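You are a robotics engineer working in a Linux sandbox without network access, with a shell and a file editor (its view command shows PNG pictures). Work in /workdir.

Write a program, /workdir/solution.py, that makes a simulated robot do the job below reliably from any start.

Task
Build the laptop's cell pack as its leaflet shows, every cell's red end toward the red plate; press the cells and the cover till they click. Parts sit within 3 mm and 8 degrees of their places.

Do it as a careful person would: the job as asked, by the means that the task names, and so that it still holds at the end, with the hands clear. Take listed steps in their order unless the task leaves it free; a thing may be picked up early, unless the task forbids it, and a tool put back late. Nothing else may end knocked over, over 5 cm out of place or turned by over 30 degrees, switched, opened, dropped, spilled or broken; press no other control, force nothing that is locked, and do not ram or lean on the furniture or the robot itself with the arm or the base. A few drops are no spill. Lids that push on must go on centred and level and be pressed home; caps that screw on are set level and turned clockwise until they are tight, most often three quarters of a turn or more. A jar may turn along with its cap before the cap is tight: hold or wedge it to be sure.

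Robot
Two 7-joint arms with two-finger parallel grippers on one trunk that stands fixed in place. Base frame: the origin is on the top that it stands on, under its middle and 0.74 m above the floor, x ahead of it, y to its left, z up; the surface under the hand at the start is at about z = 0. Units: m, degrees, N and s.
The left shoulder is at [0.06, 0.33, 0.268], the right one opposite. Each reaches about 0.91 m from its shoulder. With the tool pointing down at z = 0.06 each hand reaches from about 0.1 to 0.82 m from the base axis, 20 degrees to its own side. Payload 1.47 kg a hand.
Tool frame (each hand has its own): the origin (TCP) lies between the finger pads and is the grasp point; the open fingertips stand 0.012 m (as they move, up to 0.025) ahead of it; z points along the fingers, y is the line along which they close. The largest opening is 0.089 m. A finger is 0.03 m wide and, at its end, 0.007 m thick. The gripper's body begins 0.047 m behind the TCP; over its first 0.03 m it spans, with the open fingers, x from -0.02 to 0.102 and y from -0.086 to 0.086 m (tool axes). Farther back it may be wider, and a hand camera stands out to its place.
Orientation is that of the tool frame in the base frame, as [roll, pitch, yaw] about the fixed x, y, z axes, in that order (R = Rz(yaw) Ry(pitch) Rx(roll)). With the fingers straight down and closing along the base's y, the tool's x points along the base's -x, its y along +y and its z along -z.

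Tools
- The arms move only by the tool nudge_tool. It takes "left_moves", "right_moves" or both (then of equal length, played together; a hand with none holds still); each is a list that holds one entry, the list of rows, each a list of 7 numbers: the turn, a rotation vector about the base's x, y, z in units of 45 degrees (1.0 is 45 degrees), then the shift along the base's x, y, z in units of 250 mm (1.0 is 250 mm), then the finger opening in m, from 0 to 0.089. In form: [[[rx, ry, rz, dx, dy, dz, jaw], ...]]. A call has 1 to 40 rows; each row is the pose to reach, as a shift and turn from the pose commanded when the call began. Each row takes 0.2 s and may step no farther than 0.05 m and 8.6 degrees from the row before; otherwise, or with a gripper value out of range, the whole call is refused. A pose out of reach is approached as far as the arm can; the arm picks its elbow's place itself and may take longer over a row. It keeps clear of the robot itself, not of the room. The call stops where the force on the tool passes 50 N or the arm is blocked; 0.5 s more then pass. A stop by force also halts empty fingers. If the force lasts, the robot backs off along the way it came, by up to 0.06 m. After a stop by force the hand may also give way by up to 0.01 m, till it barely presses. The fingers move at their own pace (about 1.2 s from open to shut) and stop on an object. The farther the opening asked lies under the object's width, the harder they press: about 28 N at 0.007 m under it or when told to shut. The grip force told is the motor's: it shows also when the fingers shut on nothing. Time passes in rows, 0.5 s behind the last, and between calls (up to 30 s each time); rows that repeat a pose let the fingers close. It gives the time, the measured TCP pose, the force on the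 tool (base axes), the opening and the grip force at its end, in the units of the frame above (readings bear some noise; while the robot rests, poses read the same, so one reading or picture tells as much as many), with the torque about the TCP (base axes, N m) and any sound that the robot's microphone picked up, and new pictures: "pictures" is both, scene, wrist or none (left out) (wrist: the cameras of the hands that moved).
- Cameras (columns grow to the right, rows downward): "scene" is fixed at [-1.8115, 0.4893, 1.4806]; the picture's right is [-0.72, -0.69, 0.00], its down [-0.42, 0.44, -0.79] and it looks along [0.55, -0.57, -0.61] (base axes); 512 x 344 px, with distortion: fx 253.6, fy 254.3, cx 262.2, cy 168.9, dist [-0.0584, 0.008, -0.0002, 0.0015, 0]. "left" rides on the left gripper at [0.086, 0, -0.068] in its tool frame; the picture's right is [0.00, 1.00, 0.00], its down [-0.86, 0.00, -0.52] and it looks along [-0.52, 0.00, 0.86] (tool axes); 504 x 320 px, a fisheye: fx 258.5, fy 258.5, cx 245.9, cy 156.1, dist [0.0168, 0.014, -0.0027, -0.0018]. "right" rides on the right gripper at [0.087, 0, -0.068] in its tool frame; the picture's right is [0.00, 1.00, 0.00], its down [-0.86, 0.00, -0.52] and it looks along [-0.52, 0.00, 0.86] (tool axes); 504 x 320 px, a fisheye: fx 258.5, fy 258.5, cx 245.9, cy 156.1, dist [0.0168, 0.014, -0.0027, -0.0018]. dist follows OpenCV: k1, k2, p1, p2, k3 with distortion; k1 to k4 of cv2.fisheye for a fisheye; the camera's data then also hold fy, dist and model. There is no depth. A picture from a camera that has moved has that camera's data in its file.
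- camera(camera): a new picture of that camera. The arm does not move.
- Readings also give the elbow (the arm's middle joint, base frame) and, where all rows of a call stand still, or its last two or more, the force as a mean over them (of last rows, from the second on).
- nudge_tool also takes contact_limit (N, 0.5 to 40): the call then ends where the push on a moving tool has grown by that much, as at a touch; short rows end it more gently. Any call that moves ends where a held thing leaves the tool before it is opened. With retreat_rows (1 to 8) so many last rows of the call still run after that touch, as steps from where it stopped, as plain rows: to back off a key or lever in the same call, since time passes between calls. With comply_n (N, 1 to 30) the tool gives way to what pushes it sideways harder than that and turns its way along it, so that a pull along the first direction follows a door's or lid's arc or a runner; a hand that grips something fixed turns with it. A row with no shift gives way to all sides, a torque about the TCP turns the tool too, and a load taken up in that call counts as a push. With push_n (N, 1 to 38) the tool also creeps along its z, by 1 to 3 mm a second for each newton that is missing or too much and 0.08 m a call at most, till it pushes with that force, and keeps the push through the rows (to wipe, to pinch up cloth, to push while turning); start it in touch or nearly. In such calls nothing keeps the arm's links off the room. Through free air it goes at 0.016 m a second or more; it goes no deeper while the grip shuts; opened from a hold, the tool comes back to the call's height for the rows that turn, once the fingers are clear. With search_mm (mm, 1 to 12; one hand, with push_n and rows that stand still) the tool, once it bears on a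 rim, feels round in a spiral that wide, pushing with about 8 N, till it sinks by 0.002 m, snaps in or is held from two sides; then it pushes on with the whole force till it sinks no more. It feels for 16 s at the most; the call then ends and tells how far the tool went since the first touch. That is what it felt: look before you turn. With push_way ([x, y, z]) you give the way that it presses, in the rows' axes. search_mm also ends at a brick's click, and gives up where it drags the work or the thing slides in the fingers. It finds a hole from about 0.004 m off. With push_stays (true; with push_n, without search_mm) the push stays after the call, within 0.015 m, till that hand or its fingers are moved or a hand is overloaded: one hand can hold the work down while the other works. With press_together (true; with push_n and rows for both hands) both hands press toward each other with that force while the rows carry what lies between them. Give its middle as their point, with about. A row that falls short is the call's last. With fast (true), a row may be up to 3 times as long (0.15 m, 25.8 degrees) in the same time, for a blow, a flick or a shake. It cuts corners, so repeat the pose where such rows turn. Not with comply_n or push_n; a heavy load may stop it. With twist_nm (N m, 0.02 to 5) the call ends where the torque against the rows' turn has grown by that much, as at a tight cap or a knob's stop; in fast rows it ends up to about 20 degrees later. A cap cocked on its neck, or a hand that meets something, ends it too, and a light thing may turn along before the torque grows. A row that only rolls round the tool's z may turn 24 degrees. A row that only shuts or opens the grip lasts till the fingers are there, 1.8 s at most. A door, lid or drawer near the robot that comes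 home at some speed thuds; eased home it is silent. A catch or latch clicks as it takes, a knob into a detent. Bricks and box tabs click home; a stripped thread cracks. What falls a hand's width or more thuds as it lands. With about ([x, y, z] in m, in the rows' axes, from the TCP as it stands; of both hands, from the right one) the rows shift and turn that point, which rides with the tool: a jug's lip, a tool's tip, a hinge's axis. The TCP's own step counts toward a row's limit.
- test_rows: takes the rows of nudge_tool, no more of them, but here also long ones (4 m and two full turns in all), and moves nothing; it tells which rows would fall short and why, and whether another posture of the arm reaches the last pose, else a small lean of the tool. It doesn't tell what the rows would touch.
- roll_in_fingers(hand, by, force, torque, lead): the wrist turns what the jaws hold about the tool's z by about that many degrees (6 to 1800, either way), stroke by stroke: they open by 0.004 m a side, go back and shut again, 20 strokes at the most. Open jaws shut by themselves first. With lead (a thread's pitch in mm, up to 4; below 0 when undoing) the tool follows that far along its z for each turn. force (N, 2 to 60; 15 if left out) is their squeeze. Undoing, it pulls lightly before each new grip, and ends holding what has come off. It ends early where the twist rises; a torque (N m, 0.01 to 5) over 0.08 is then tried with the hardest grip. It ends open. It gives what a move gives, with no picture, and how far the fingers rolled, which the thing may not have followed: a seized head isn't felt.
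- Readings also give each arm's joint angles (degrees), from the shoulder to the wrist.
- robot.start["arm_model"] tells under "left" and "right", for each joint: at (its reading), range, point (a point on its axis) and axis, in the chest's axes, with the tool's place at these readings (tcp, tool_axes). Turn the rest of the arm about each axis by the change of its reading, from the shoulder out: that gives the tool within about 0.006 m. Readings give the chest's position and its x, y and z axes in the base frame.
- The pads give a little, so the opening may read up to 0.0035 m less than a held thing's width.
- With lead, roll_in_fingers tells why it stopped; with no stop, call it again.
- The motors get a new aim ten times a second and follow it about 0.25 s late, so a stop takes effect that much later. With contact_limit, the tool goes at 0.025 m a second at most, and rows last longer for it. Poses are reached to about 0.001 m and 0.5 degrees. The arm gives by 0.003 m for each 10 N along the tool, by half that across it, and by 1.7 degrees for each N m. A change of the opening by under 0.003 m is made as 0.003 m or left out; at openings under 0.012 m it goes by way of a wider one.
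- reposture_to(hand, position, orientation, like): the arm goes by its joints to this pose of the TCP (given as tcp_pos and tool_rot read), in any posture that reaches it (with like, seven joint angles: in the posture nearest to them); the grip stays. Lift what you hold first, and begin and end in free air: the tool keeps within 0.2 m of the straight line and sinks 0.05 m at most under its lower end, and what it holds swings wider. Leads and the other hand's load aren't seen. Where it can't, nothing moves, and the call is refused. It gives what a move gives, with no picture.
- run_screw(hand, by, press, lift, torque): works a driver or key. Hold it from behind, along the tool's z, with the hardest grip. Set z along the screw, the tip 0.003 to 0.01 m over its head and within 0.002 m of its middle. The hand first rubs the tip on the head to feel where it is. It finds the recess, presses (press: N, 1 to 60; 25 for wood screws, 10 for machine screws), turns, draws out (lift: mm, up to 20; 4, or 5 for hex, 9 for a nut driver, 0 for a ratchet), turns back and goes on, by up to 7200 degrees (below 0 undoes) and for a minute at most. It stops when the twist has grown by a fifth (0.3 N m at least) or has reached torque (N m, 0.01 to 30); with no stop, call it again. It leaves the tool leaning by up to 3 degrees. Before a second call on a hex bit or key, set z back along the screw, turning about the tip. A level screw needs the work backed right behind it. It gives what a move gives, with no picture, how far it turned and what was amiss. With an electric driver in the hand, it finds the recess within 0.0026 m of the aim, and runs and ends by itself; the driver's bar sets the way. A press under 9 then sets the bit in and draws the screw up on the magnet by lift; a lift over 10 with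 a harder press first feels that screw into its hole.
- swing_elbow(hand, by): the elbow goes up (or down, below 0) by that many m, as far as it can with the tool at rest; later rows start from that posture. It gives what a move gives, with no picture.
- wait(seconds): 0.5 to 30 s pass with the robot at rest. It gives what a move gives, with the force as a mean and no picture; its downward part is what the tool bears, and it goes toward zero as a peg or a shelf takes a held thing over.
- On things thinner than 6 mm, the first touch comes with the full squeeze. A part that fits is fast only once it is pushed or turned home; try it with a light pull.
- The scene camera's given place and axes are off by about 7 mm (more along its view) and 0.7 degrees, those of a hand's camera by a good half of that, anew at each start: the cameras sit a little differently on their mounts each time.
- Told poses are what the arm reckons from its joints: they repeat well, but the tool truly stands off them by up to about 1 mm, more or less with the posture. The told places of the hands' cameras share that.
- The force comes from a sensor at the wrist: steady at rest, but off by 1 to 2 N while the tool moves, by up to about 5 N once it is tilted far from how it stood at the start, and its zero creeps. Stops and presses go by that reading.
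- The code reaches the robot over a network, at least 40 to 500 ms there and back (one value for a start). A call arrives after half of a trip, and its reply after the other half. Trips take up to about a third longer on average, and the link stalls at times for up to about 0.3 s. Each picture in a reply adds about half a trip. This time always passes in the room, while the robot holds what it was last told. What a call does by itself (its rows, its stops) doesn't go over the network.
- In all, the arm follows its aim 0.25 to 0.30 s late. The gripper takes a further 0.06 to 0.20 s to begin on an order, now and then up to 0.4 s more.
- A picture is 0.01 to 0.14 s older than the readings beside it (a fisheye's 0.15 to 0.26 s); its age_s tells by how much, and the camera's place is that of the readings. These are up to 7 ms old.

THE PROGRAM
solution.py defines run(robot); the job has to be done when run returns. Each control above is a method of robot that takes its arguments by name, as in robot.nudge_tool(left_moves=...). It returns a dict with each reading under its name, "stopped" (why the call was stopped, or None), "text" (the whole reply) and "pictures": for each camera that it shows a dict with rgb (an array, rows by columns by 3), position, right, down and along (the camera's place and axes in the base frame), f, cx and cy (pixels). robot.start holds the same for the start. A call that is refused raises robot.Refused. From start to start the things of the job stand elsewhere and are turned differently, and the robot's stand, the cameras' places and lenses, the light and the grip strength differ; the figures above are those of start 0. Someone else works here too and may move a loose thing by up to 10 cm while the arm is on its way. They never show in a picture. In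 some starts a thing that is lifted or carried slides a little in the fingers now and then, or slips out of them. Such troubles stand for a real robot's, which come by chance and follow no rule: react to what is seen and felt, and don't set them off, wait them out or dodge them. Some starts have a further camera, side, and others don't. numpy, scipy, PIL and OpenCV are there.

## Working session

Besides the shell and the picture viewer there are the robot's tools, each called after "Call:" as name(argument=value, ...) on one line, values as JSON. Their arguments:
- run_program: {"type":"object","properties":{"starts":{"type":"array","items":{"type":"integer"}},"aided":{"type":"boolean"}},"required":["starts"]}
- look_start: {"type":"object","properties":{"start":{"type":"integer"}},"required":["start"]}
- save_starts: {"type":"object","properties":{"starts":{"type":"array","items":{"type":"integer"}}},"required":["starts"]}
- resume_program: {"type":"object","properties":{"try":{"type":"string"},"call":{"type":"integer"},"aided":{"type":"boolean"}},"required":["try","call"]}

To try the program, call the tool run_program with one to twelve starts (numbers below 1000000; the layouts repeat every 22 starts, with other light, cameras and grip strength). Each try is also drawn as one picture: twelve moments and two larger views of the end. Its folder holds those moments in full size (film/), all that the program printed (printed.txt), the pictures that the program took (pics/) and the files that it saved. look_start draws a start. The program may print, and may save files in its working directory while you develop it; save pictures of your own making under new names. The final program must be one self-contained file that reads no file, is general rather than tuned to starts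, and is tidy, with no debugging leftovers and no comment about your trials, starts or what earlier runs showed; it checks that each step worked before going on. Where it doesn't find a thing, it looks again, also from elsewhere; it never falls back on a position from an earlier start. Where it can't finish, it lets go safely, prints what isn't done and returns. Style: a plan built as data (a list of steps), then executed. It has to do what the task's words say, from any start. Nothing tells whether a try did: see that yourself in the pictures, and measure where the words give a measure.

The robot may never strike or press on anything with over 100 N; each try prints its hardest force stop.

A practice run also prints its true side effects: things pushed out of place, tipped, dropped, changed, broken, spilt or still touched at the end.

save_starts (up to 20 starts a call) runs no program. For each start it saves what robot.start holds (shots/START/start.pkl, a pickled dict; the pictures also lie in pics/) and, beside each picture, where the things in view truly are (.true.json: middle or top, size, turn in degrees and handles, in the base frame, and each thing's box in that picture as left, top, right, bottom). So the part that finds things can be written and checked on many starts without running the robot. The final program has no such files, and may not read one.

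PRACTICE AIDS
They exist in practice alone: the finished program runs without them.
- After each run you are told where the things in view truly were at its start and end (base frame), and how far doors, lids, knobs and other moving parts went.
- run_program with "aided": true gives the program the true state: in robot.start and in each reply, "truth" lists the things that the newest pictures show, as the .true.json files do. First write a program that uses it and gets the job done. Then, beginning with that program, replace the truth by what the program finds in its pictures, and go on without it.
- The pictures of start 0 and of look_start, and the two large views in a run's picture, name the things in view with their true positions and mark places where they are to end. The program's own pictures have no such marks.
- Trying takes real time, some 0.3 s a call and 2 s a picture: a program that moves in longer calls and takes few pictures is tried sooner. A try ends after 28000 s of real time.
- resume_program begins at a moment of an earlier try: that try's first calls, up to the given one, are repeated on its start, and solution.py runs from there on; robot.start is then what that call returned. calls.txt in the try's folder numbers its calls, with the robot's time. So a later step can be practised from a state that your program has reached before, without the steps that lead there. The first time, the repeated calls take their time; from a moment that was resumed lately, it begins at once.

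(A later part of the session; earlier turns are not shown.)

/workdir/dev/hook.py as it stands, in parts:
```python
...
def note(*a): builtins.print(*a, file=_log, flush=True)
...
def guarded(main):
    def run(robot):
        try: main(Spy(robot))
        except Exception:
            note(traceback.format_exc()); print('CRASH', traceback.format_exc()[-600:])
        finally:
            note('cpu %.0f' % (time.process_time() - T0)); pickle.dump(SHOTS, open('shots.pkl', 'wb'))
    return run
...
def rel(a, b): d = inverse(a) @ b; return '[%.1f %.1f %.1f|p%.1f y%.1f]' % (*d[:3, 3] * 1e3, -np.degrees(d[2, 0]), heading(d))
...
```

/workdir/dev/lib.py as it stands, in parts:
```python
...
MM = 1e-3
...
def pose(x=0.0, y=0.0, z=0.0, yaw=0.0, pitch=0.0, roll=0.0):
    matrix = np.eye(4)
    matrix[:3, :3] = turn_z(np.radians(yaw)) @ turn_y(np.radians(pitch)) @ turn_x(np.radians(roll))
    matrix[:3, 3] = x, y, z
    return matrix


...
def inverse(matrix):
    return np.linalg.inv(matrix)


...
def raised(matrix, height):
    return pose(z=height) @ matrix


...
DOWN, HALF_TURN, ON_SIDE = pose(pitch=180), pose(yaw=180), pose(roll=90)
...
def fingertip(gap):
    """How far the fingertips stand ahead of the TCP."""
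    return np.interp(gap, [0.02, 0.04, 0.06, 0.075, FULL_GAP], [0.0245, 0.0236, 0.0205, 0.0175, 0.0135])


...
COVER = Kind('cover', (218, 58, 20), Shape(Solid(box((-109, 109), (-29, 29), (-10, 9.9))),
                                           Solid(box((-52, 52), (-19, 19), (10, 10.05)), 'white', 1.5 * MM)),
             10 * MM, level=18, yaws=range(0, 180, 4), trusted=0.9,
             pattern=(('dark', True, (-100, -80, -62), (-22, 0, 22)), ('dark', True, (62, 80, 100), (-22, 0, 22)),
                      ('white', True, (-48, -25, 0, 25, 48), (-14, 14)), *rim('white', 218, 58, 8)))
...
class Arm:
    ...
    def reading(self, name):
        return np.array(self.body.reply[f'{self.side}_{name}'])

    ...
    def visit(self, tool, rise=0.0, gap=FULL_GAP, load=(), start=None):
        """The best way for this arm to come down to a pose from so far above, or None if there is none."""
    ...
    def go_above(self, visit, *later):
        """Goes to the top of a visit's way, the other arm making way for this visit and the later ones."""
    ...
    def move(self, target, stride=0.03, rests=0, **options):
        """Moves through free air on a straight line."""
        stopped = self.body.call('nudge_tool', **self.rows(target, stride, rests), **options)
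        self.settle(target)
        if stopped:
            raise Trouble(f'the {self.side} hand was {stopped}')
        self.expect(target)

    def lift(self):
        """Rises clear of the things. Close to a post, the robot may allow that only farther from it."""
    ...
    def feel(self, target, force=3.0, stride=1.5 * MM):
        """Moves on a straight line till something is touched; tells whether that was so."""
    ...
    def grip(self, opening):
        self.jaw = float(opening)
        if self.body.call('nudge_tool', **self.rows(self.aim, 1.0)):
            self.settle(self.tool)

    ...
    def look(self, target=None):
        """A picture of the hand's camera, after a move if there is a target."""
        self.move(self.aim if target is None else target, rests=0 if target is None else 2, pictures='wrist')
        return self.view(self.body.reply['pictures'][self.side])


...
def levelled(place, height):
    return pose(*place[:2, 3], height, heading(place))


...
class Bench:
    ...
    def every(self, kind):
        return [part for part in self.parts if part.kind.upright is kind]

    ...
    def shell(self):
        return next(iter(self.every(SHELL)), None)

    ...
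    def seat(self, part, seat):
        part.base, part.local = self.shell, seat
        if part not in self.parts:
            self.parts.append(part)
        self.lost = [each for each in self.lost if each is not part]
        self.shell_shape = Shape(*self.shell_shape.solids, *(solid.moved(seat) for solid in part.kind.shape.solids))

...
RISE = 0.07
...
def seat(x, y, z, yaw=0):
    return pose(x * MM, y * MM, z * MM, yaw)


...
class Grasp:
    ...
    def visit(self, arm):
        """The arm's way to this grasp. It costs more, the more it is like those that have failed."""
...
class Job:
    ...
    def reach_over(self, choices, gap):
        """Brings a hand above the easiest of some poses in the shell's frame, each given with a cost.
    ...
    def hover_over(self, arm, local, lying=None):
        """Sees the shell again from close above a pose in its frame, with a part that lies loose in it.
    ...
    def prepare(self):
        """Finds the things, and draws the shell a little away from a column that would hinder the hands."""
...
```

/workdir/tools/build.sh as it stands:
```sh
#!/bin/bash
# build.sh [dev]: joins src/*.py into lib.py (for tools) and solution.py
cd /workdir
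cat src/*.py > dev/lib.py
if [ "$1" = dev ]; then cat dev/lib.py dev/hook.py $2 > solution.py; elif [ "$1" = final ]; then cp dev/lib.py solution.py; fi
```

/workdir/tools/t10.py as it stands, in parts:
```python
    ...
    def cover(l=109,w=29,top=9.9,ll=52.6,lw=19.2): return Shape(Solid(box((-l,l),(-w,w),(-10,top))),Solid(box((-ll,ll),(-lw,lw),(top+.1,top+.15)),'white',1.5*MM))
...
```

View /workdir/tmp/m.png

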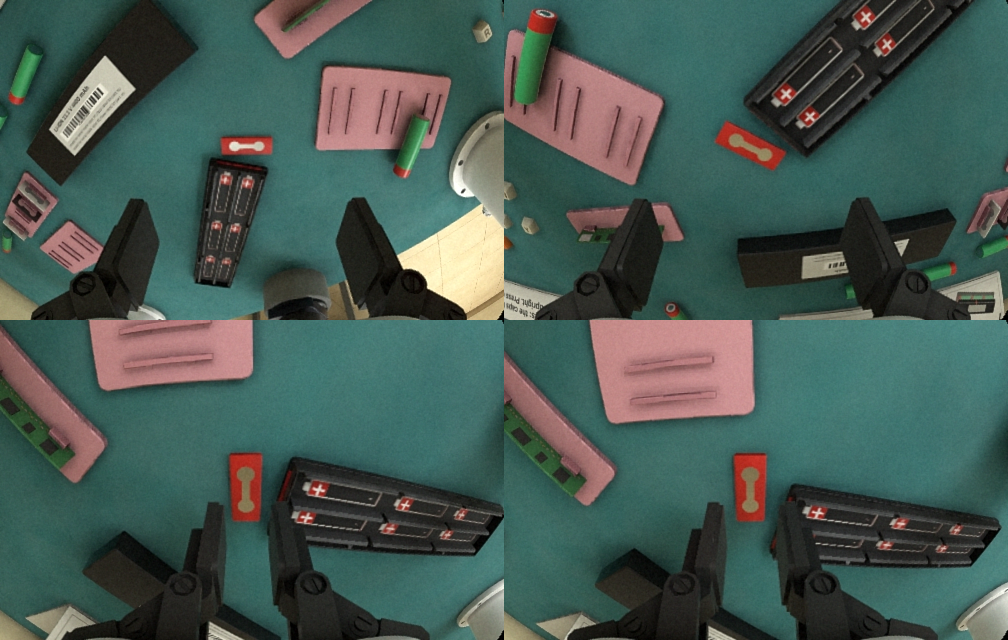

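```bash
cd /workdir; cat > dev/profile.py <<'E'
def run(robot):
    job = Job(robot); job.prepare(); shell = job.bench.shell
    for name, base in (('side', lambda d: seat(0, 29 + d, 0)), ('end', lambda d: seat(109 + d, 0, 0, -90))):
        arm = None
        for d in (12, 8, 6, 5, 4, 3, 2, 1, 0, -1, -3):
            local = base(d + 7 + 11) @ pose(z=fingertip(22 * MM)) @ DOWN
            if arm is None:
                arm, l = job.reach_over([(1, local), (1, local @ HALF_TURN)], 0.022); flip = l is not local
                arm.grip(0.022); job.hover_over(arm, l)
            tool = shell.place @ local @ (HALF_TURN if flip else pose())
            arm.move(raised(tool, 0.016), 0.015, 2); arm.feel(raised(tool, -2 * MM), 2.0)
            t = [t for t in SHOTS[-1]['truth'] if 'shell' in t['name']][0]
            note('!! profile', name, d, 'z %.1f' % ((arm.tool - tool)[2, 3] * 1e3), rel(pose(*t['centre'][:2], 0, t['yaw']), arm.tool), arm.reading('force'))
            arm.move(raised(arm.tool, 0.016), 0.015)
        arm.lift()
run = guarded(run)
E
tools/build.sh dev dev/profile.py; sed -n 1,95p src/e_shapes.py
```

```text
def disc(x, radius):
    """A ring of corners about the x axis; in mm."""
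    angles = np.arange(24) * np.pi / 12
    return np.stack([np.full(24, x), radius * np.cos(angles), radius * np.sin(angles)], 1) * MM


def slab(half_length, half_width, zs, corner):
    """The corners of a flat box with cut-off upright edges; in mm."""
    return np.vstack([box((-half_length, half_length), (corner - half_width, half_width - corner), zs),
                      box((corner - half_length, half_length - corner), (-half_width, half_width), zs)])


def hand_shape(gap):
    """What the fingers and the gripper's body hide, in the tool's frame."""
    tip, half = fingertip(gap) / MM, gap / MM / 2
    solids = [Solid(box((-36, 36), (-50, 50), (-60, -49)))]
    for way in (1, -1):
        solids += [Solid(box((-15, 15), (way * half, way * (half + 7)), (tip - 14, tip))),
                   Solid(box((-15, 15), (way * half, way * (half + 12)), (tip - 45, tip - 13))),
                   Solid(np.vstack([box((-15, 15), (way * (half + 1), way * (half + 15)), (tip - 46, tip - 38)),
                                    box((-15, 15), (way * (half + 1), way * (half + 48)), (tip - 76, tip - 68))]))]
    return Shape(*solids)


# ---------------------------------------------------------------- the things on the table

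@dataclass(eq=False)
class Kind:
    """A kind of thing, its length along x. The pattern lists (colour, is it there, xs, ys) as seen from above at
    the level; size and pattern are in mm. A fit that matches as well as trusted is not questioned. A thing that
    has fallen over counts as a kind of its own, whose proper kind is the upright one."""
    name: str
    size: tuple
    shape: Shape
    height: float = 0.0
    pattern: tuple = ()
    level: float = 0.0
    yaws: range = range(0)
    trusted: float = 0.62
    count: int = 1
    proper: 'Kind' = None

    @property
    def upright(self):
        return self.proper or self

    @property
    def thin(self):
        return min(self.size) < 3

    @property
    def paint(self):
        return self.shape.solids[0].paint

    @cached_property
    def opaque(self):
        return Shape(*(solid for solid in self.shape.solids if solid.paint != 'case'), margin=0.5 * MM)

    @cached_property
    def blocks(self):
        """The lower and the upper corners of boxes that cover it."""
        corners = [solid.corners for solid in self.opaque.solids]
        return np.array([each.min(0) for each in corners]), np.array([each.max(0) for each in corners])

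    @cached_property
    def hull(self):
        return Solid(np.vstack([solid.corners for solid in self.shape.solids]))

    def balls(self, place):
        radius = np.hypot(*sorted(self.size)[:2]) / 2 * MM if self is not COVER else 0.016
        reach = np.maximum(np.array(self.size[:2]) / 2 * MM - 0.7 * radius, 0)
        spots = [np.linspace(-each, each, 1 + int(np.ceil(each / radius))) for each in reach]
        return tuple((*middle, radius) for middle in carried(place, np.array(list(product(*spots, [0.0])))))


@dataclass(eq=False)
class Part:
    """A thing on the table, or in a rack or the shell: its pose is then kept in that base's frame."""
    kind: Kind
    local: np.ndarray
    base: 'Part' = None
    failures: list = field(default_factory=list)

    @property
    def place(self):
        return self.base.place @ self.local if self.base else self.local

    @place.setter
    def place(self, place):
        self.local = inverse(self.base.place) @ place if self.base else place

    def gaps(self, points):
        return self.kind.hull.gaps(carried(inverse(self.place), points))
```

Call:
run_program(starts=[12], aided=true)

```text
start 12: the program ran to its end; ended at 122 s after 51 calls; force stops 0; side effects: pack cover is still touched; picture: runs/064_start12/film.png
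truly, at the start (base frame, m): lower battery shell middle [0.267, -0.083, 0.006], turned -89.0 degrees; black contact plate middle [0.352, 0.167, 0.014], turned -88.0 degrees; white contact plate middle [0.35, 0.247, 0.014], turned -88.0 degrees; white contact plate middle [0.354, 0.127, 0.014], turned -88.0 degrees; red contact plate middle [0.351, 0.207, 0.014], turned -88.0 degrees; green guard board middle [0.347, -0.296, 0.014], turned -72.0 degrees; green lithium cell middle [0.096, 0.19, 0.009], turned 86.0 degrees; green lithium cell middle [0.186, -0.022, 0.009], turned 96.0 degrees; green lithium cell middle [0.135, -0.14, 0.009], turned 17.0 degrees; green lithium cell middle [0.451, -0.256, 0.009], turned 83.0 degrees; green lithium cell middle [0.349, -0.399, 0.009], turned 15.0 degrees; green lithium cell middle [0.192, -0.27, 0.013], turned 172.0 degrees; battery cover middle [0.352, -0.065, 0.01], turned -88.0 degrees; battery leaflet middle [0.508, 0.041, 0.133], turned -89.0 degrees; pink plate rack middle [0.352, 0.187, 0.006], turned -88.0 degrees; pink board rack middle [0.347, -0.296, 0.006], turned -72.0 degrees
truly, at the end (base frame, m): lower battery shell middle [0.267, -0.083, 0.006], turned -89.0 degrees; black contact plate middle [0.352, 0.167, 0.014], turned -88.0 degrees; white contact plate middle [0.35, 0.247, 0.014], turned -88.0 degrees; white contact plate middle [0.354, 0.127, 0.014], turned -88.0 degrees; red contact plate middle [0.351, 0.207, 0.014], turned -88.0 degrees; green guard board middle [0.347, -0.296, 0.014], turned -72.0 degrees; green lithium cell middle [0.096, 0.19, 0.009], turned 86.0 degrees; green lithium cell middle [0.186, -0.022, 0.009], turned 96.0 degrees; green lithium cell middle [0.135, -0.14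, 0.009], turned 17.0 degrees; green lithium cell middle [0.451, -0.256, 0.009], turned 83.0 degrees; green lithium cell middle [0.349, -0.399, 0.009], turned 15.0 degrees; green lithium cell middle [0.192, -0.27, 0.013], turned 172.0 degrees; battery cover middle [0.352, -0.065, 0.01], turned -88.0 degrees; battery leaflet middle [0.508, 0.041, 0.133], turned -89.0 degrees; pink board rack middle [0.347, -0.296, 0.006], turned -72.0 degrees; pink cell rest middle [0.247, -0.292, 0.004], turned -87.0 degrees
CRASH st):
  File "solution.py", line 2569, in run
    try: main(Spy(robot))
         ~~~~^^^^^^^^^^^^
  File "solution.py", line 2654, in run
    arm.move(raised(tool, 0.016), 0.015, 2); arm.feel(raised(tool, -2 * MM), 2.0)
    ~~~~~~~~^^^^^^^^^^^^^^^^^^^^^^^^^^^^^^^
  File "solution.py", line 2587, in g
    try: r = f(self, *a, **k)
             ~^^^^^^^^^^^^^^^
  File "solution.py", line 1151, in move
    self.expect(target)
    ~~~~~~~~~~~^^^^^^^^
  File "solution.py", line 1168, in expect
    raise FallsShort(f'the {self.side} hand falls short')
<run_path>.FallsShort: the left hand falls short
```

```bash
cd /workdir; sed -i 's/seat(0, 29 + d, 0)/seat(30, -29 - d, 0, 180)/; s/seat(109 + d, 0, 0, -90)/seat(-109 - d, 0, 0, 90)/' dev/profile.py; tools/build.sh dev dev/profile.py
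```

```text
(no output)
```

Call:
run_program(starts=[12], aided=true)

```text
start 12: the program ran to its end; ended at 251 s after 125 calls; force stops 0; side effects: none; picture: runs/065_start12/film.png
truly, at the start (base frame, m): lower battery shell middle [0.267, -0.083, 0.006], turned -89.0 degrees; black contact plate middle [0.352, 0.167, 0.014], turned -88.0 degrees; white contact plate middle [0.35, 0.247, 0.014], turned -88.0 degrees; white contact plate middle [0.354, 0.127, 0.014], turned -88.0 degrees; red contact plate middle [0.351, 0.207, 0.014], turned -88.0 degrees; green guard board middle [0.347, -0.296, 0.014], turned -72.0 degrees; green lithium cell middle [0.096, 0.19, 0.009], turned 86.0 degrees; green lithium cell middle [0.186, -0.022, 0.009], turned 96.0 degrees; green lithium cell middle [0.135, -0.14, 0.009], turned 17.0 degrees; green lithium cell middle [0.451, -0.256, 0.009], turned 83.0 degrees; green lithium cell middle [0.349, -0.399, 0.009], turned 15.0 degrees; green lithium cell middle [0.192, -0.27, 0.013], turned 172.0 degrees; battery cover middle [0.352, -0.065, 0.01], turned -88.0 degrees; battery leaflet middle [0.508, 0.041, 0.133], turned -89.0 degrees; pink plate rack middle [0.352, 0.187, 0.006], turned -88.0 degrees; pink board rack middle [0.347, -0.296, 0.006], turned -72.0 degrees
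truly, at the end (base frame, m): lower battery shell middle [0.268, -0.085, 0.006], turned -89.0 degrees; black contact plate middle [0.352, 0.167, 0.014], turned -88.0 degrees; white contact plate middle [0.35, 0.247, 0.014], turned -88.0 degrees; white contact plate middle [0.354, 0.127, 0.014], turned -88.0 degrees; red contact plate middle [0.351, 0.207, 0.014], turned -88.0 degrees; green guard board middle [0.347, -0.296, 0.014], turned -72.0 degrees; green lithium cell middle [0.096, 0.19, 0.009], turned 86.0 degrees; green lithium cell middle [0.186, -0.022, 0.009], turned 96.0 degrees; green lithium cell middle [0.135, -0.14, 0.009], turned 17.0 degrees; green lithium cell middle [0.451, -0.256, 0.009], turned 83.0 degrees; green lithium cell middle [0.349, -0.399, 0.009], turned 15.0 degrees; green lithium cell middle [0.192, -0.27, 0.013], turned 172.0 degrees; battery cover middle [0.352, -0.065, 0.01], turned -88.0 degrees; pink cell rest middle [0.258, 0.15, 0.004], turned -90.0 degrees; pink plate rack middle [0.352, 0.187, 0.006], turned -88.0 degrees; battery leaflet middle [0.508, 0.041, 0.133], turned -89.0 degrees
```

```bash
cd /workdir; grep '!! profile' runs/065_start12/log.txt
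```

```text
!! profile side 12 z 0.8 [29.8 -58.9 25.2|p-0.1 y-0.0] [0.1 0.2 0.7]
!! profile side 8 z 0.9 [29.8 -55.6 25.3|p-0.1 y-0.0] [0.  0.4 0.4]
!! profile side 6 z 0.9 [30.0 -52.8 25.3|p0.2 y-0.3] [0.  0.  0.1]
!! profile side 5 z 0.7 [29.4 -52.0 25.1|p0.2 y-0.3] [-0.1 -0.2  0.2]
!! profile side 4 z 0.9 [30.0 -51.7 25.3|p-0.3 y0.2] [-0.6  0.5  0.8]
!! profile side 3 z 5.0 [30.1 -50.3 29.4|p-0.0 y-0.3] [-0.2  0.3  0.7]
!! profile side 2 z 5.1 [30.1 -49.2 29.5|p0.2 y0.1] [-0.1  0.4  0.2]
!! profile side 1 z 5.2 [29.9 -48.5 29.6|p0.1 y-0.3] [-0.4  0.2  0.5]
!! profile side 0 z 4.8 [30.1 -47.3 29.2|p-0.0 y0.1] [-0.2  0.2  0.4]
!! profile side -1 z 5.4 [29.6 -45.9 29.8|p-0.3 y-0.4] [-0.2  0.   0.9]
!! profile side -3 z 5.5 [30.0 -44.7 29.9|p-0.0 y0.2] [ 0.  -0.1  0.3]
!! profile end 12 z 0.8 [-139.6 -1.0 25.2|p0.1 y90.5] [0.  0.1 0.4]
!! profile end 8 z 0.9 [-135.3 -0.4 25.3|p-0.0 y90.7] [ 0.3 -0.4  0.9]
!! profile end 6 z 0.9 [-133.3 -0.6 25.3|p-0.0 y90.7] [-0.1 -0.3  0.4]
!! profile end 5 z 1.0 [-132.9 -0.2 25.4|p-0.1 y90.7] [0.3 0.  0.1]
!! profile end 4 z 0.9 [-131.3 -0.7 25.3|p-0.0 y90.7] [ 0.1  0.1 -0.3]
!! profile end 3 z 0.7 [-130.9 -0.4 25.1|p-0.0 y90.7] [ 0.1 -0.4  0. ]
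!! profile end 2 z 4.7 [-129.1 -0.5 29.1|p-0.0 y90.7] [ 0.1 -0.2  0.4]
!! profile end 1 z 5.1 [-128.4 -0.5 29.5|p-0.1 y90.7] [ 0.3 -0.2  0.8]
!! profile end 0 z 4.9 [-127.4 -0.5 29.3|p-0.0 y90.7] [ 0.  -0.6  0.7]
!! profile end -1 z 4.8 [-126.8 -0.2 29.2|p-0.0 y90.7] [-0.1 -0.2  0.3]
!! profile end -3 z 5.5 [-124.5 -0.4 29.9|p-0.1 y90.7] [ 0.4 -0.9  1. ]
```

```bash
cd /workdir; cat > dev/profile.py <<'E'
def run(robot):
    job = Job(robot); job.prepare(); cover = job.bench.every(COVER)[0]
    place = levelled(cover.place, 0); place = place if place[0, 1] > 0 else place @ HALF_TURN
    arm = job.body.arms[1]; at = lambda d: place @ seat(0, 29 + d + 18, 0) @ pose(z=fingertip(22 * MM)) @ DOWN
    v = min(filter(None, (arm.visit(at(12) @ t, RISE, 0.022) for t in (pose(), HALF_TURN))), key=lambda v: v.cost)
    turn = inverse(at(12)) @ v.tool
    arm.go_above(v); arm.grip(0.022); arm.look()
    for d in (12, 8, 6, 5, 4, 3, 2, 1, 0, -1):
        tool = at(d) @ turn
        arm.move(raised(tool, 0.026), 0.015, 2); arm.feel(raised(tool, -2 * MM), 2.0)
        t = [t for t in SHOTS[-1]['truth'] if 'cover' in t['name']][0]
        note('!! profile', d, 'z %.1f' % ((arm.tool - tool)[2, 3] * 1e3), rel(pose(*t['centre'][:2], 0, t['yaw']), arm.tool), arm.reading('force'))
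        arm.move(raised(tool, 0.026), 0.015)
    arm.lift()
run = guarded(run)
E
tools/build.sh dev dev/profile.py
```

```text
(no output)
```

Call:
run_program(starts=[12], aided=true)

```text
start 12: the program ran to its end; ended at 111 s after 44 calls; force stops 0; side effects: none; picture: runs/066_start12/film.png
truly, at the start (base frame, m): lower battery shell middle [0.267, -0.083, 0.006], turned -89.0 degrees; black contact plate middle [0.352, 0.167, 0.014], turned -88.0 degrees; white contact plate middle [0.35, 0.247, 0.014], turned -88.0 degrees; white contact plate middle [0.354, 0.127, 0.014], turned -88.0 degrees; red contact plate middle [0.351, 0.207, 0.014], turned -88.0 degrees; green guard board middle [0.347, -0.296, 0.014], turned -72.0 degrees; green lithium cell middle [0.096, 0.19, 0.009], turned 86.0 degrees; green lithium cell middle [0.186, -0.022, 0.009], turned 96.0 degrees; green lithium cell middle [0.135, -0.14, 0.009], turned 17.0 degrees; green lithium cell middle [0.451, -0.256, 0.009], turned 83.0 degrees; green lithium cell middle [0.349, -0.399, 0.009], turned 15.0 degrees; green lithium cell middle [0.192, -0.27, 0.013], turned 172.0 degrees; battery cover middle [0.352, -0.065, 0.01], turned -88.0 degrees; battery leaflet middle [0.508, 0.041, 0.133], turned -89.0 degrees; pink plate rack middle [0.352, 0.187, 0.006], turned -88.0 degrees; pink board rack middle [0.347, -0.296, 0.006], turned -72.0 degrees
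truly, at the end (base frame, m): lower battery shell middle [0.267, -0.083, 0.006], turned -89.0 degrees; black contact plate middle [0.352, 0.167, 0.014], turned -88.0 degrees; white contact plate middle [0.35, 0.247, 0.014], turned -88.0 degrees; white contact plate middle [0.354, 0.127, 0.014], turned -88.0 degrees; red contact plate middle [0.351, 0.207, 0.014], turned -88.0 degrees; green guard board middle [0.347, -0.296, 0.014], turned -72.0 degrees; green lithium cell middle [0.096, 0.19, 0.009], turned 86.0 degrees; green lithium cell middle [0.186, -0.022, 0.009], turned 96.0 degrees; green lithium cell middle [0.135, -0.14, 0.009], turned 17.0 degrees; green lithium cell middle [0.451, -0.256, 0.009], turned 83.0 degrees; green lithium cell middle [0.349, -0.399, 0.009], turned 15.0 degrees; green lithium cell middle [0.192, -0.27, 0.013], turned 172.0 degrees; battery cover middle [0.352, -0.065, 0.01], turned -88.0 degrees; pink board rack middle [0.347, -0.296, 0.006], turned -72.0 degrees; pink cell rest middle [0.247, -0.292, 0.004], turned -87.0 degrees; letter y keycap middle [0.326, -0.452, 0.006], turned 80.0 degrees
CRASH Traceback (most recent call last):
  File "solution.py", line 2569, in run
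    try: main(Spy(robot))
         ~~~~^^^^^^^^^^^^
  File "solution.py", line 2648, in run
    v = min(filter(None, (arm.visit(at(12) @ t, RISE, 0.022) for t in (pose(), HALF_TURN))), key=lambda v: v.cost)
ValueError: min() iterable argument is empty
```

```bash
cd /workdir; grep '!! profile' runs/066_start12/log.txt
```

```text
(no output)
```

```bash
cd /workdir; sed -i 's/place\[0, 1\] > 0/place[0, 1] < 0/' dev/profile.py; tools/build.sh dev dev/profile.py
```

```text
(no output)
```

Call:
run_program(starts=[16], aided=true)

```text
start 16: the program ran to its end; ended at 199 s after 83 calls; force stops 0; side effects: none; picture: runs/067_start16/film.png
truly, at the start (base frame, m): lower battery shell middle [0.162, 0.014, 0.006], turned -48.0 degrees; black contact plate middle [0.355, 0.218, 0.014], turned -87.0 degrees; white contact plate middle [0.351, 0.298, 0.014], turned -87.0 degrees; white contact plate middle [0.356, 0.178, 0.014], turned -87.0 degrees; red contact plate middle [0.353, 0.258, 0.014], turned -87.0 degrees; green guard board middle [0.321, -0.214, 0.014], turned -86.0 degrees; green lithium cell middle [0.35, 0.391, 0.009], turned 102.0 degrees; green lithium cell middle [0.433, 0.249, 0.009], turned 92.0 degrees; green lithium cell middle [0.453, 0.143, 0.009], turned 88.0 degrees; green lithium cell middle [0.446, 0.044, 0.009], turned 98.0 degrees; green lithium cell middle [0.506, -0.208, 0.009], turned -177.0 degrees; green lithium cell middle [0.158, -0.222, 0.014], turned 140.0 degrees; battery cover middle [0.369, 0.005, 0.01], turned -89.0 degrees; battery leaflet middle [0.625, 0.135, 0.133], turned -94.0 degrees; pink plate rack middle [0.354, 0.238, 0.006], turned -87.0 degrees; pink cell rest middle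 [0.258, 0.25, 0.004], turned -90.0 degrees
truly, at the end (base frame, m): lower battery shell middle [0.162, 0.014, 0.006], turned -48.0 degrees; black contact plate middle [0.355, 0.218, 0.014], turned -87.0 degrees; white contact plate middle [0.356, 0.178, 0.014], turned -87.0 degrees; red contact plate middle [0.353, 0.258, 0.014], turned -87.0 degrees; green guard board middle [0.321, -0.214, 0.014], turned -86.0 degrees; green lithium cell middle [0.35, 0.391, 0.009], turned 102.0 degrees; green lithium cell middle [0.433, 0.249, 0.009], turned 92.0 degrees; green lithium cell middle [0.453, 0.143, 0.009], turned 88.0 degrees; green lithium cell middle [0.446, 0.044, 0.009], turned 98.0 degrees; green lithium cell middle [0.506, -0.208, 0.009], turned -177.0 degrees; green lithium cell middle [0.158, -0.222, 0.014], turned 140.0 degrees; battery cover middle [0.369, 0.005, 0.01], turned -89.0 degrees; pink board rack middle [0.321, -0.214, 0.006], turned -86.0 degrees; pink plate rack middle [0.354, 0.238, 0.006], turned -87.0 degrees; pink cell rest middle [0.202, -0.215, 0.004], turned -124.0 degrees; pink cell rest middle [0.258, 0.25, 0.004], turned -90.0 degrees
```

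```bash
cd /workdir; grep '!! profile' runs/067_start16/log.txt
```

```text
!! profile 12 z 0.8 [-0.0 -58.6 25.2|p-0.0 y-179.6] [-0.2 -0.3  0.5]
!! profile 8 z 1.1 [0.3 -54.7 25.5|p-0.1 y-179.1] [-0.3 -0.1  0.6]
!! profile 6 z 12.5 [0.2 -52.4 36.9|p-0.1 y-179.6] [-0.9 -0.5  0.5]
!! profile 5 z 12.5 [0.9 -51.3 36.9|p-0.1 y-179.6] [-0.9 -0.1  0.6]
!! profile 4 z 12.8 [0.3 -50.6 37.2|p0.4 y-179.6] [-1.  -0.5  0.3]
!! profile 3 z 12.4 [0.3 -49.7 36.8|p-0.1 y-179.1] [-0.5 -0.7  0.3]
!! profile 2 z 12.4 [0.5 -48.7 36.8|p-0.0 y-179.6] [-0.9 -1.   0.5]
!! profile 1 z 12.7 [-0.0 -48.0 37.1|p-0.0 y-179.6] [-0.7 -0.6  0.8]
!! profile 0 z 19.8 [0.4 -46.2 44.2|p-0.0 y-179.1] [-0.3 -0.6  0.3]
!! profile -1 z 19.9 [0.9 -45.5 44.3|p-0.0 y-179.6] [-0.5 -0.7  0.3]
```

```bash
cd /workdir; cat tools/t6.py; sed -n 1,120p src/d_vision.py; grep -n "def post_gaps" -A8 src/b_arms.py
```

```text
# replays stray_fits on stored calls
from vis import *
import lib,sys
NAMES = {'guard board': 'guard', 'red plate': 'red con', 'black plate': 'black con', 'white plate': 'white con'}
KINDS={k.name:k for k in (SHELL,COVER,CELL,PLATE_RACK,BOARD_RACK,CELL_REST,*THIN)}
class B: pass
STANDS={}
def calls(batches):
    for b in batches:
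        for d in sorted(glob.glob(f'/workdir/runs/{b}*')):
            try: S=shots(d.split('/')[-1])
            except Exception: continue
            import re
            try: STANDS[id(S)]=[pose(float(x)/1e3,float(y)/1e3,0,float(a)) for x,y,a in re.findall(r'\((\S+) (\S+) \S+\|(\S+?)\)',[l for l in open(d+'/log.txt') if '   room ' in l][0])]
            except IndexError: STANDS[id(S)]=[]
            for i,s in enumerate(S):
                for c in s.get('stray',[]): yield d.split('/')[-1],i,c,S
def bench_for(c,S):
    import re
    c['stands']=STANDS[id(S)]
    body=B(); body.room=Room(); body.room.stands=c['stands']; body.room.walls=np.array([2.,2.]); body.random=np.random.default_rng(0)
    bench=Bench(body); bench.parts=[Part(KINDS[n],p) for n,p in c['parts']]
    if not bench.every(BOARD) and c['kind']!='guard board': bench.parts+=[Part(BOARD,pose(z=.014),r) for r in bench.every(BOARD_RACK)]
    views=[vw(S[n]) for n in c['views']]
    for v in views: v.covers+=[(STAND.shape,p) for p in c['stands']]
    return bench,views
def truth(c,S,bench):
    ts=[t for n in c['views'] for t in S[n]['truth'] if NAMES[c['kind']] in t['name'] and 'centre' in t]
    ts=[t for t in ts if not any(p.kind.name==c['kind'] and np.linalg.norm(p.place[:3,3]-t['centre'])<.006 for p in bench.parts)]
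    return min(ts,key=lambda t:np.linalg.norm(np.array(t['centre'])-c['middle']),default=None)
def tl(p): return np.degrees(np.arccos(min(1,abs(p[2,2]))))
if __name__=='__main__':
    only=sys.argv[2] if len(sys.argv)>2 else ''; mode=sys.argv[3] if len(sys.argv)>3 else 'close'
    for r,i,c,S in calls(sys.argv[1].split(',')):
        if only not in c['kind'] or (c['reach']<.05)!=(mode=='close') or not c['views']: continue
        bench,views=bench_for(c,S); t=truth(c,S,bench); t0=time.time()
        fits=bench.stray_fits(KINDS[c['kind']],views,c['middle'],c['reach'])
        there=t and abs(np.array(t['centre'])-c['middle'])[:2].max()<c['reach']+.01
        good=[(a,f) for a,f in fits if there and np.linalg.norm(f.place[:3,3]-t['centre'])<.012]
        bad=[(a,f) for a,f in fits if not t or np.linalg.norm(f.place[:3,3]-t['centre'])>.025]
        g=good[0] if good else None
        print(r[:3],r[9:],i,c['kind'][:5],(f"z{t['centre'][2]*1e3:.0f} t{min(t['tilt'],180-t['tilt'])}" if there else '-'),
              (f"GOOD {g[0]:.2f} m{g[1].match:.2f} e{np.linalg.norm(g[1].place[:3,3]-t['centre'])*1e3:.1f} t{tl(g[1].place):.0f}" + ('' if g[1] is fits[0][1] else ' NOTFIRST') if g else 'MISSED' if there else ''),
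              f"bad {bad[0][0]:.2f} m{bad[0][1].match:.2f}" if bad else '',flush=True)
# ---------------------------------------------------------------- pictures

TABLE_COLOUR = np.array([48.0, 90.0, 90.0], np.float32)
CAMERA_MOUNT = pose(0.0865, 0, -0.0685, pitch=-31.13) @ pose(yaw=90)

# For each paint: the mixes of red, green and blue in which it stands out, and the least step that counts as an edge.
PAINTS = {'green': ([(0, 1, -1)], 10), 'red': ([(1, -1.2, 0)], 18), 'pink': ([(1, -1, 0)], 18),
          'white': ([(0.1, 0.5, 0.4)], 22), 'case': ([(0.75, -0.5, -0.5)], 7),
          'black': ([(-0.33, -0.33, -0.33), (1.5, -1, -1)], 14),
          'front strip': ([(0.1, 0.5, 0.4)], 18), 'rear strip': ([(0.1, 0.5, 0.4)], 18)}


def ramp(values, low, high):
    return np.clip((values - low) / (high - low), 0, 1)


def sample(image, pixels):
    pixels = pixels.astype(np.float32)
    return cv2.remap(image, pixels[..., 0], pixels[..., 1], cv2.INTER_LINEAR, borderMode=cv2.BORDER_REPLICATE)


class View:
    """A picture of a hand's camera, its colours balanced by the table's."""

    def __init__(self, picture, tool, mount, covers=(), load=()):
        self.tool, self.mount = tool, mount
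        self.covers, self.load = list(covers), list(load)
        self.focal = np.array([picture['f'], picture['fy']])
        self.centre = np.array([picture['cx'], picture['cy']])
        self.lens = np.r_[1.0, picture['dist']]
        rgb = picture['rgb'].astype(np.float32)
        red, green, blue = cv2.split(cv2.GaussianBlur(rgb, (0, 0), 1.5))
        table = (green > 1.3 * red) & (blue > 1.25 * red) & (blue > 0.8 * green) & (green > 25)
        self.rgb = rgb * (TABLE_COLOUR / np.median(rgb[table], 0) if table.sum() > 500 else 1.0)
        self.size = np.array(rgb.shape[1::-1])

    @property
    def camera(self):
        return self.tool @ self.mount

    def pixels(self, points, camera=None):
        seen = carried(inverse(self.camera if camera is None else camera), points)
        off_axis = np.maximum(np.hypot(seen[..., 0], seen[..., 1]), 1e-9)
        angle = np.minimum(np.arctan2(off_axis, seen[..., 2]), 1.45)
        scale = angle * np.polyval(self.lens[::-1], angle ** 2) / off_axis
        return self.centre + self.focal * seen[..., :2] * scale[..., None]

    def shows(self, points, border=6):
        """Which points lie in the picture with nothing of the robot in front of them."""
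        pixels = self.pixels(points)
        shown = ((pixels > border) & (pixels < self.size - border)).all(-1)
        shown &= np.linalg.norm(pixels - self.centre, axis=-1) < 0.55 * self.size[0]
        for shape, place in self.covers + self.load:
            shown[shown] = ~shape.hides(place, self.camera[:3, 3], points[shown])
        return shown

    def share(self, colour, points):
        """How much of a colour the picture has at these points; not a number where too few are seen."""
        shown = self.shows(points)
        if shown.mean() < 0.4:
            return np.nan
        return sample(self.classes[colour], self.pixels(points[shown])[None]).mean()

    def lightness(self, points):
        return sample(self.rgb, self.pixels(points)[None])[..., 1:].mean()

    @cached_property
    def classes(self):
        """How much each pixel looks like each of the job's colours, from 0 to 1."""
        red, green, blue = cv2.split(np.log(cv2.GaussianBlur(self.rgb, (0, 0), 0.7) + 3))
        warm, cold, light = red - green, blue - green, green - np.log(TABLE_COLOUR[1])
        grey = ramp(abs(warm), 0.32, 0.18) * ramp(abs(cold + 0.04), 0.3, 0.2)
        return {'table': ramp(warm, -0.25, -0.42) * ramp(cold, -0.28, -0.16),
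                'green': ramp(warm, -0.15, -0.4) * ramp(cold, -0.16, -0.3),
                'red': ramp(warm - cold, 0.35, 0.6) * ramp(warm, 0.15, 0.4),
                'pink': ramp(warm, 0.15, 0.28) * ramp(warm - cold, 0.6, 0.45) * ramp(cold, -0.08, 0.0),
                'white': grey * ramp(light, 0.15, 0.45),
                'dark': ramp(warm, -0.42, -0.25) * ramp(light, 0.0, -0.35),
                'black': ramp(warm, -0.45, -0.28) * ramp(warm, 0.3, 0.15) * ramp(light, 0.15, -0.1),
                'pale': ramp(warm, -0.4, -0.25) * ramp(warm, 0.25, 0.12) * ramp(light, -0.15, 0.2),
                'dim': ramp(light, 0.05, -0.6)}


# ---------------------------------------------------------------- shapes, and fitting them to pictures

class Solid:
    """A convex body. With a paint, its outline is looked for; without one, it only hides what lies behind it."""

    def __init__(self, corners, paint=None, spacing=2.5 * MM):
        hull = ConvexHull(corners)
        self.corners, self.paint, self.spacing, self.faces = corners, paint, spacing, hull.equations
        self.planes = np.unique(hull.equations.round(9), axis=0)
        points, directions, faces = [], [], []
        for face, k in product(range(len(hull.simplices)) if paint else (), range(3)):
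            other = hull.neighbors[face, k]
            if face < other and not np.allclose(self.faces[face], self.faces[other], atol=1e-7):
                start, end = corners[np.delete(hull.simplices[face], k)]
                length = np.linalg.norm(end - start)
                count = int(np.ceil(length / spacing)) if length > 0.3 * MM else 0
                for share in (np.arange(count) + 0.5) / max(count, 1):
                    points.append(start + share * (end - start))
                    directions.append((end - start) / length)
                    faces.append((face, other))
        self.points, self.directions, self.sides = np.array(points), np.array(directions), np.array(faces)

    def outline(self, eye):
        """Points on the outline as seen from the eye, the outline's direction there and the way out of it."""
        facing = (self.faces[:, :3] @ eye + self.faces[:, 3] > 0)[self.sides]
        on = facing[:, 0] != facing[:, 1]
        outward = unit(np.cross(self.directions[on], self.points[on] - eye))
        outward *= np.sign(((self.points[on] - self.corners.mean(0)) * outward).sum(1, keepdims=True))
        return self.points[on], self.directions[on], outward

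    def gaps(self, points):
        return (points @ self.planes[:, :3].T + self.planes[:, 3]).max(-1)

    def moved(self, place):
        return Solid(carried(place, self.corners), self.paint, self.spacing)

    def hides(self, eye, points, grown=0.0):
126:def post_gaps(middles, radii, post):
127-    x, y, top, radius = post
128-    beside, above = np.hypot(middles[..., 0] - x, middles[..., 1] - y) - radius, middles[..., 2] - top
129-    return np.where(above > 0, np.hypot(np.maximum(beside, 0), above), beside) - radii
130-
131-
```

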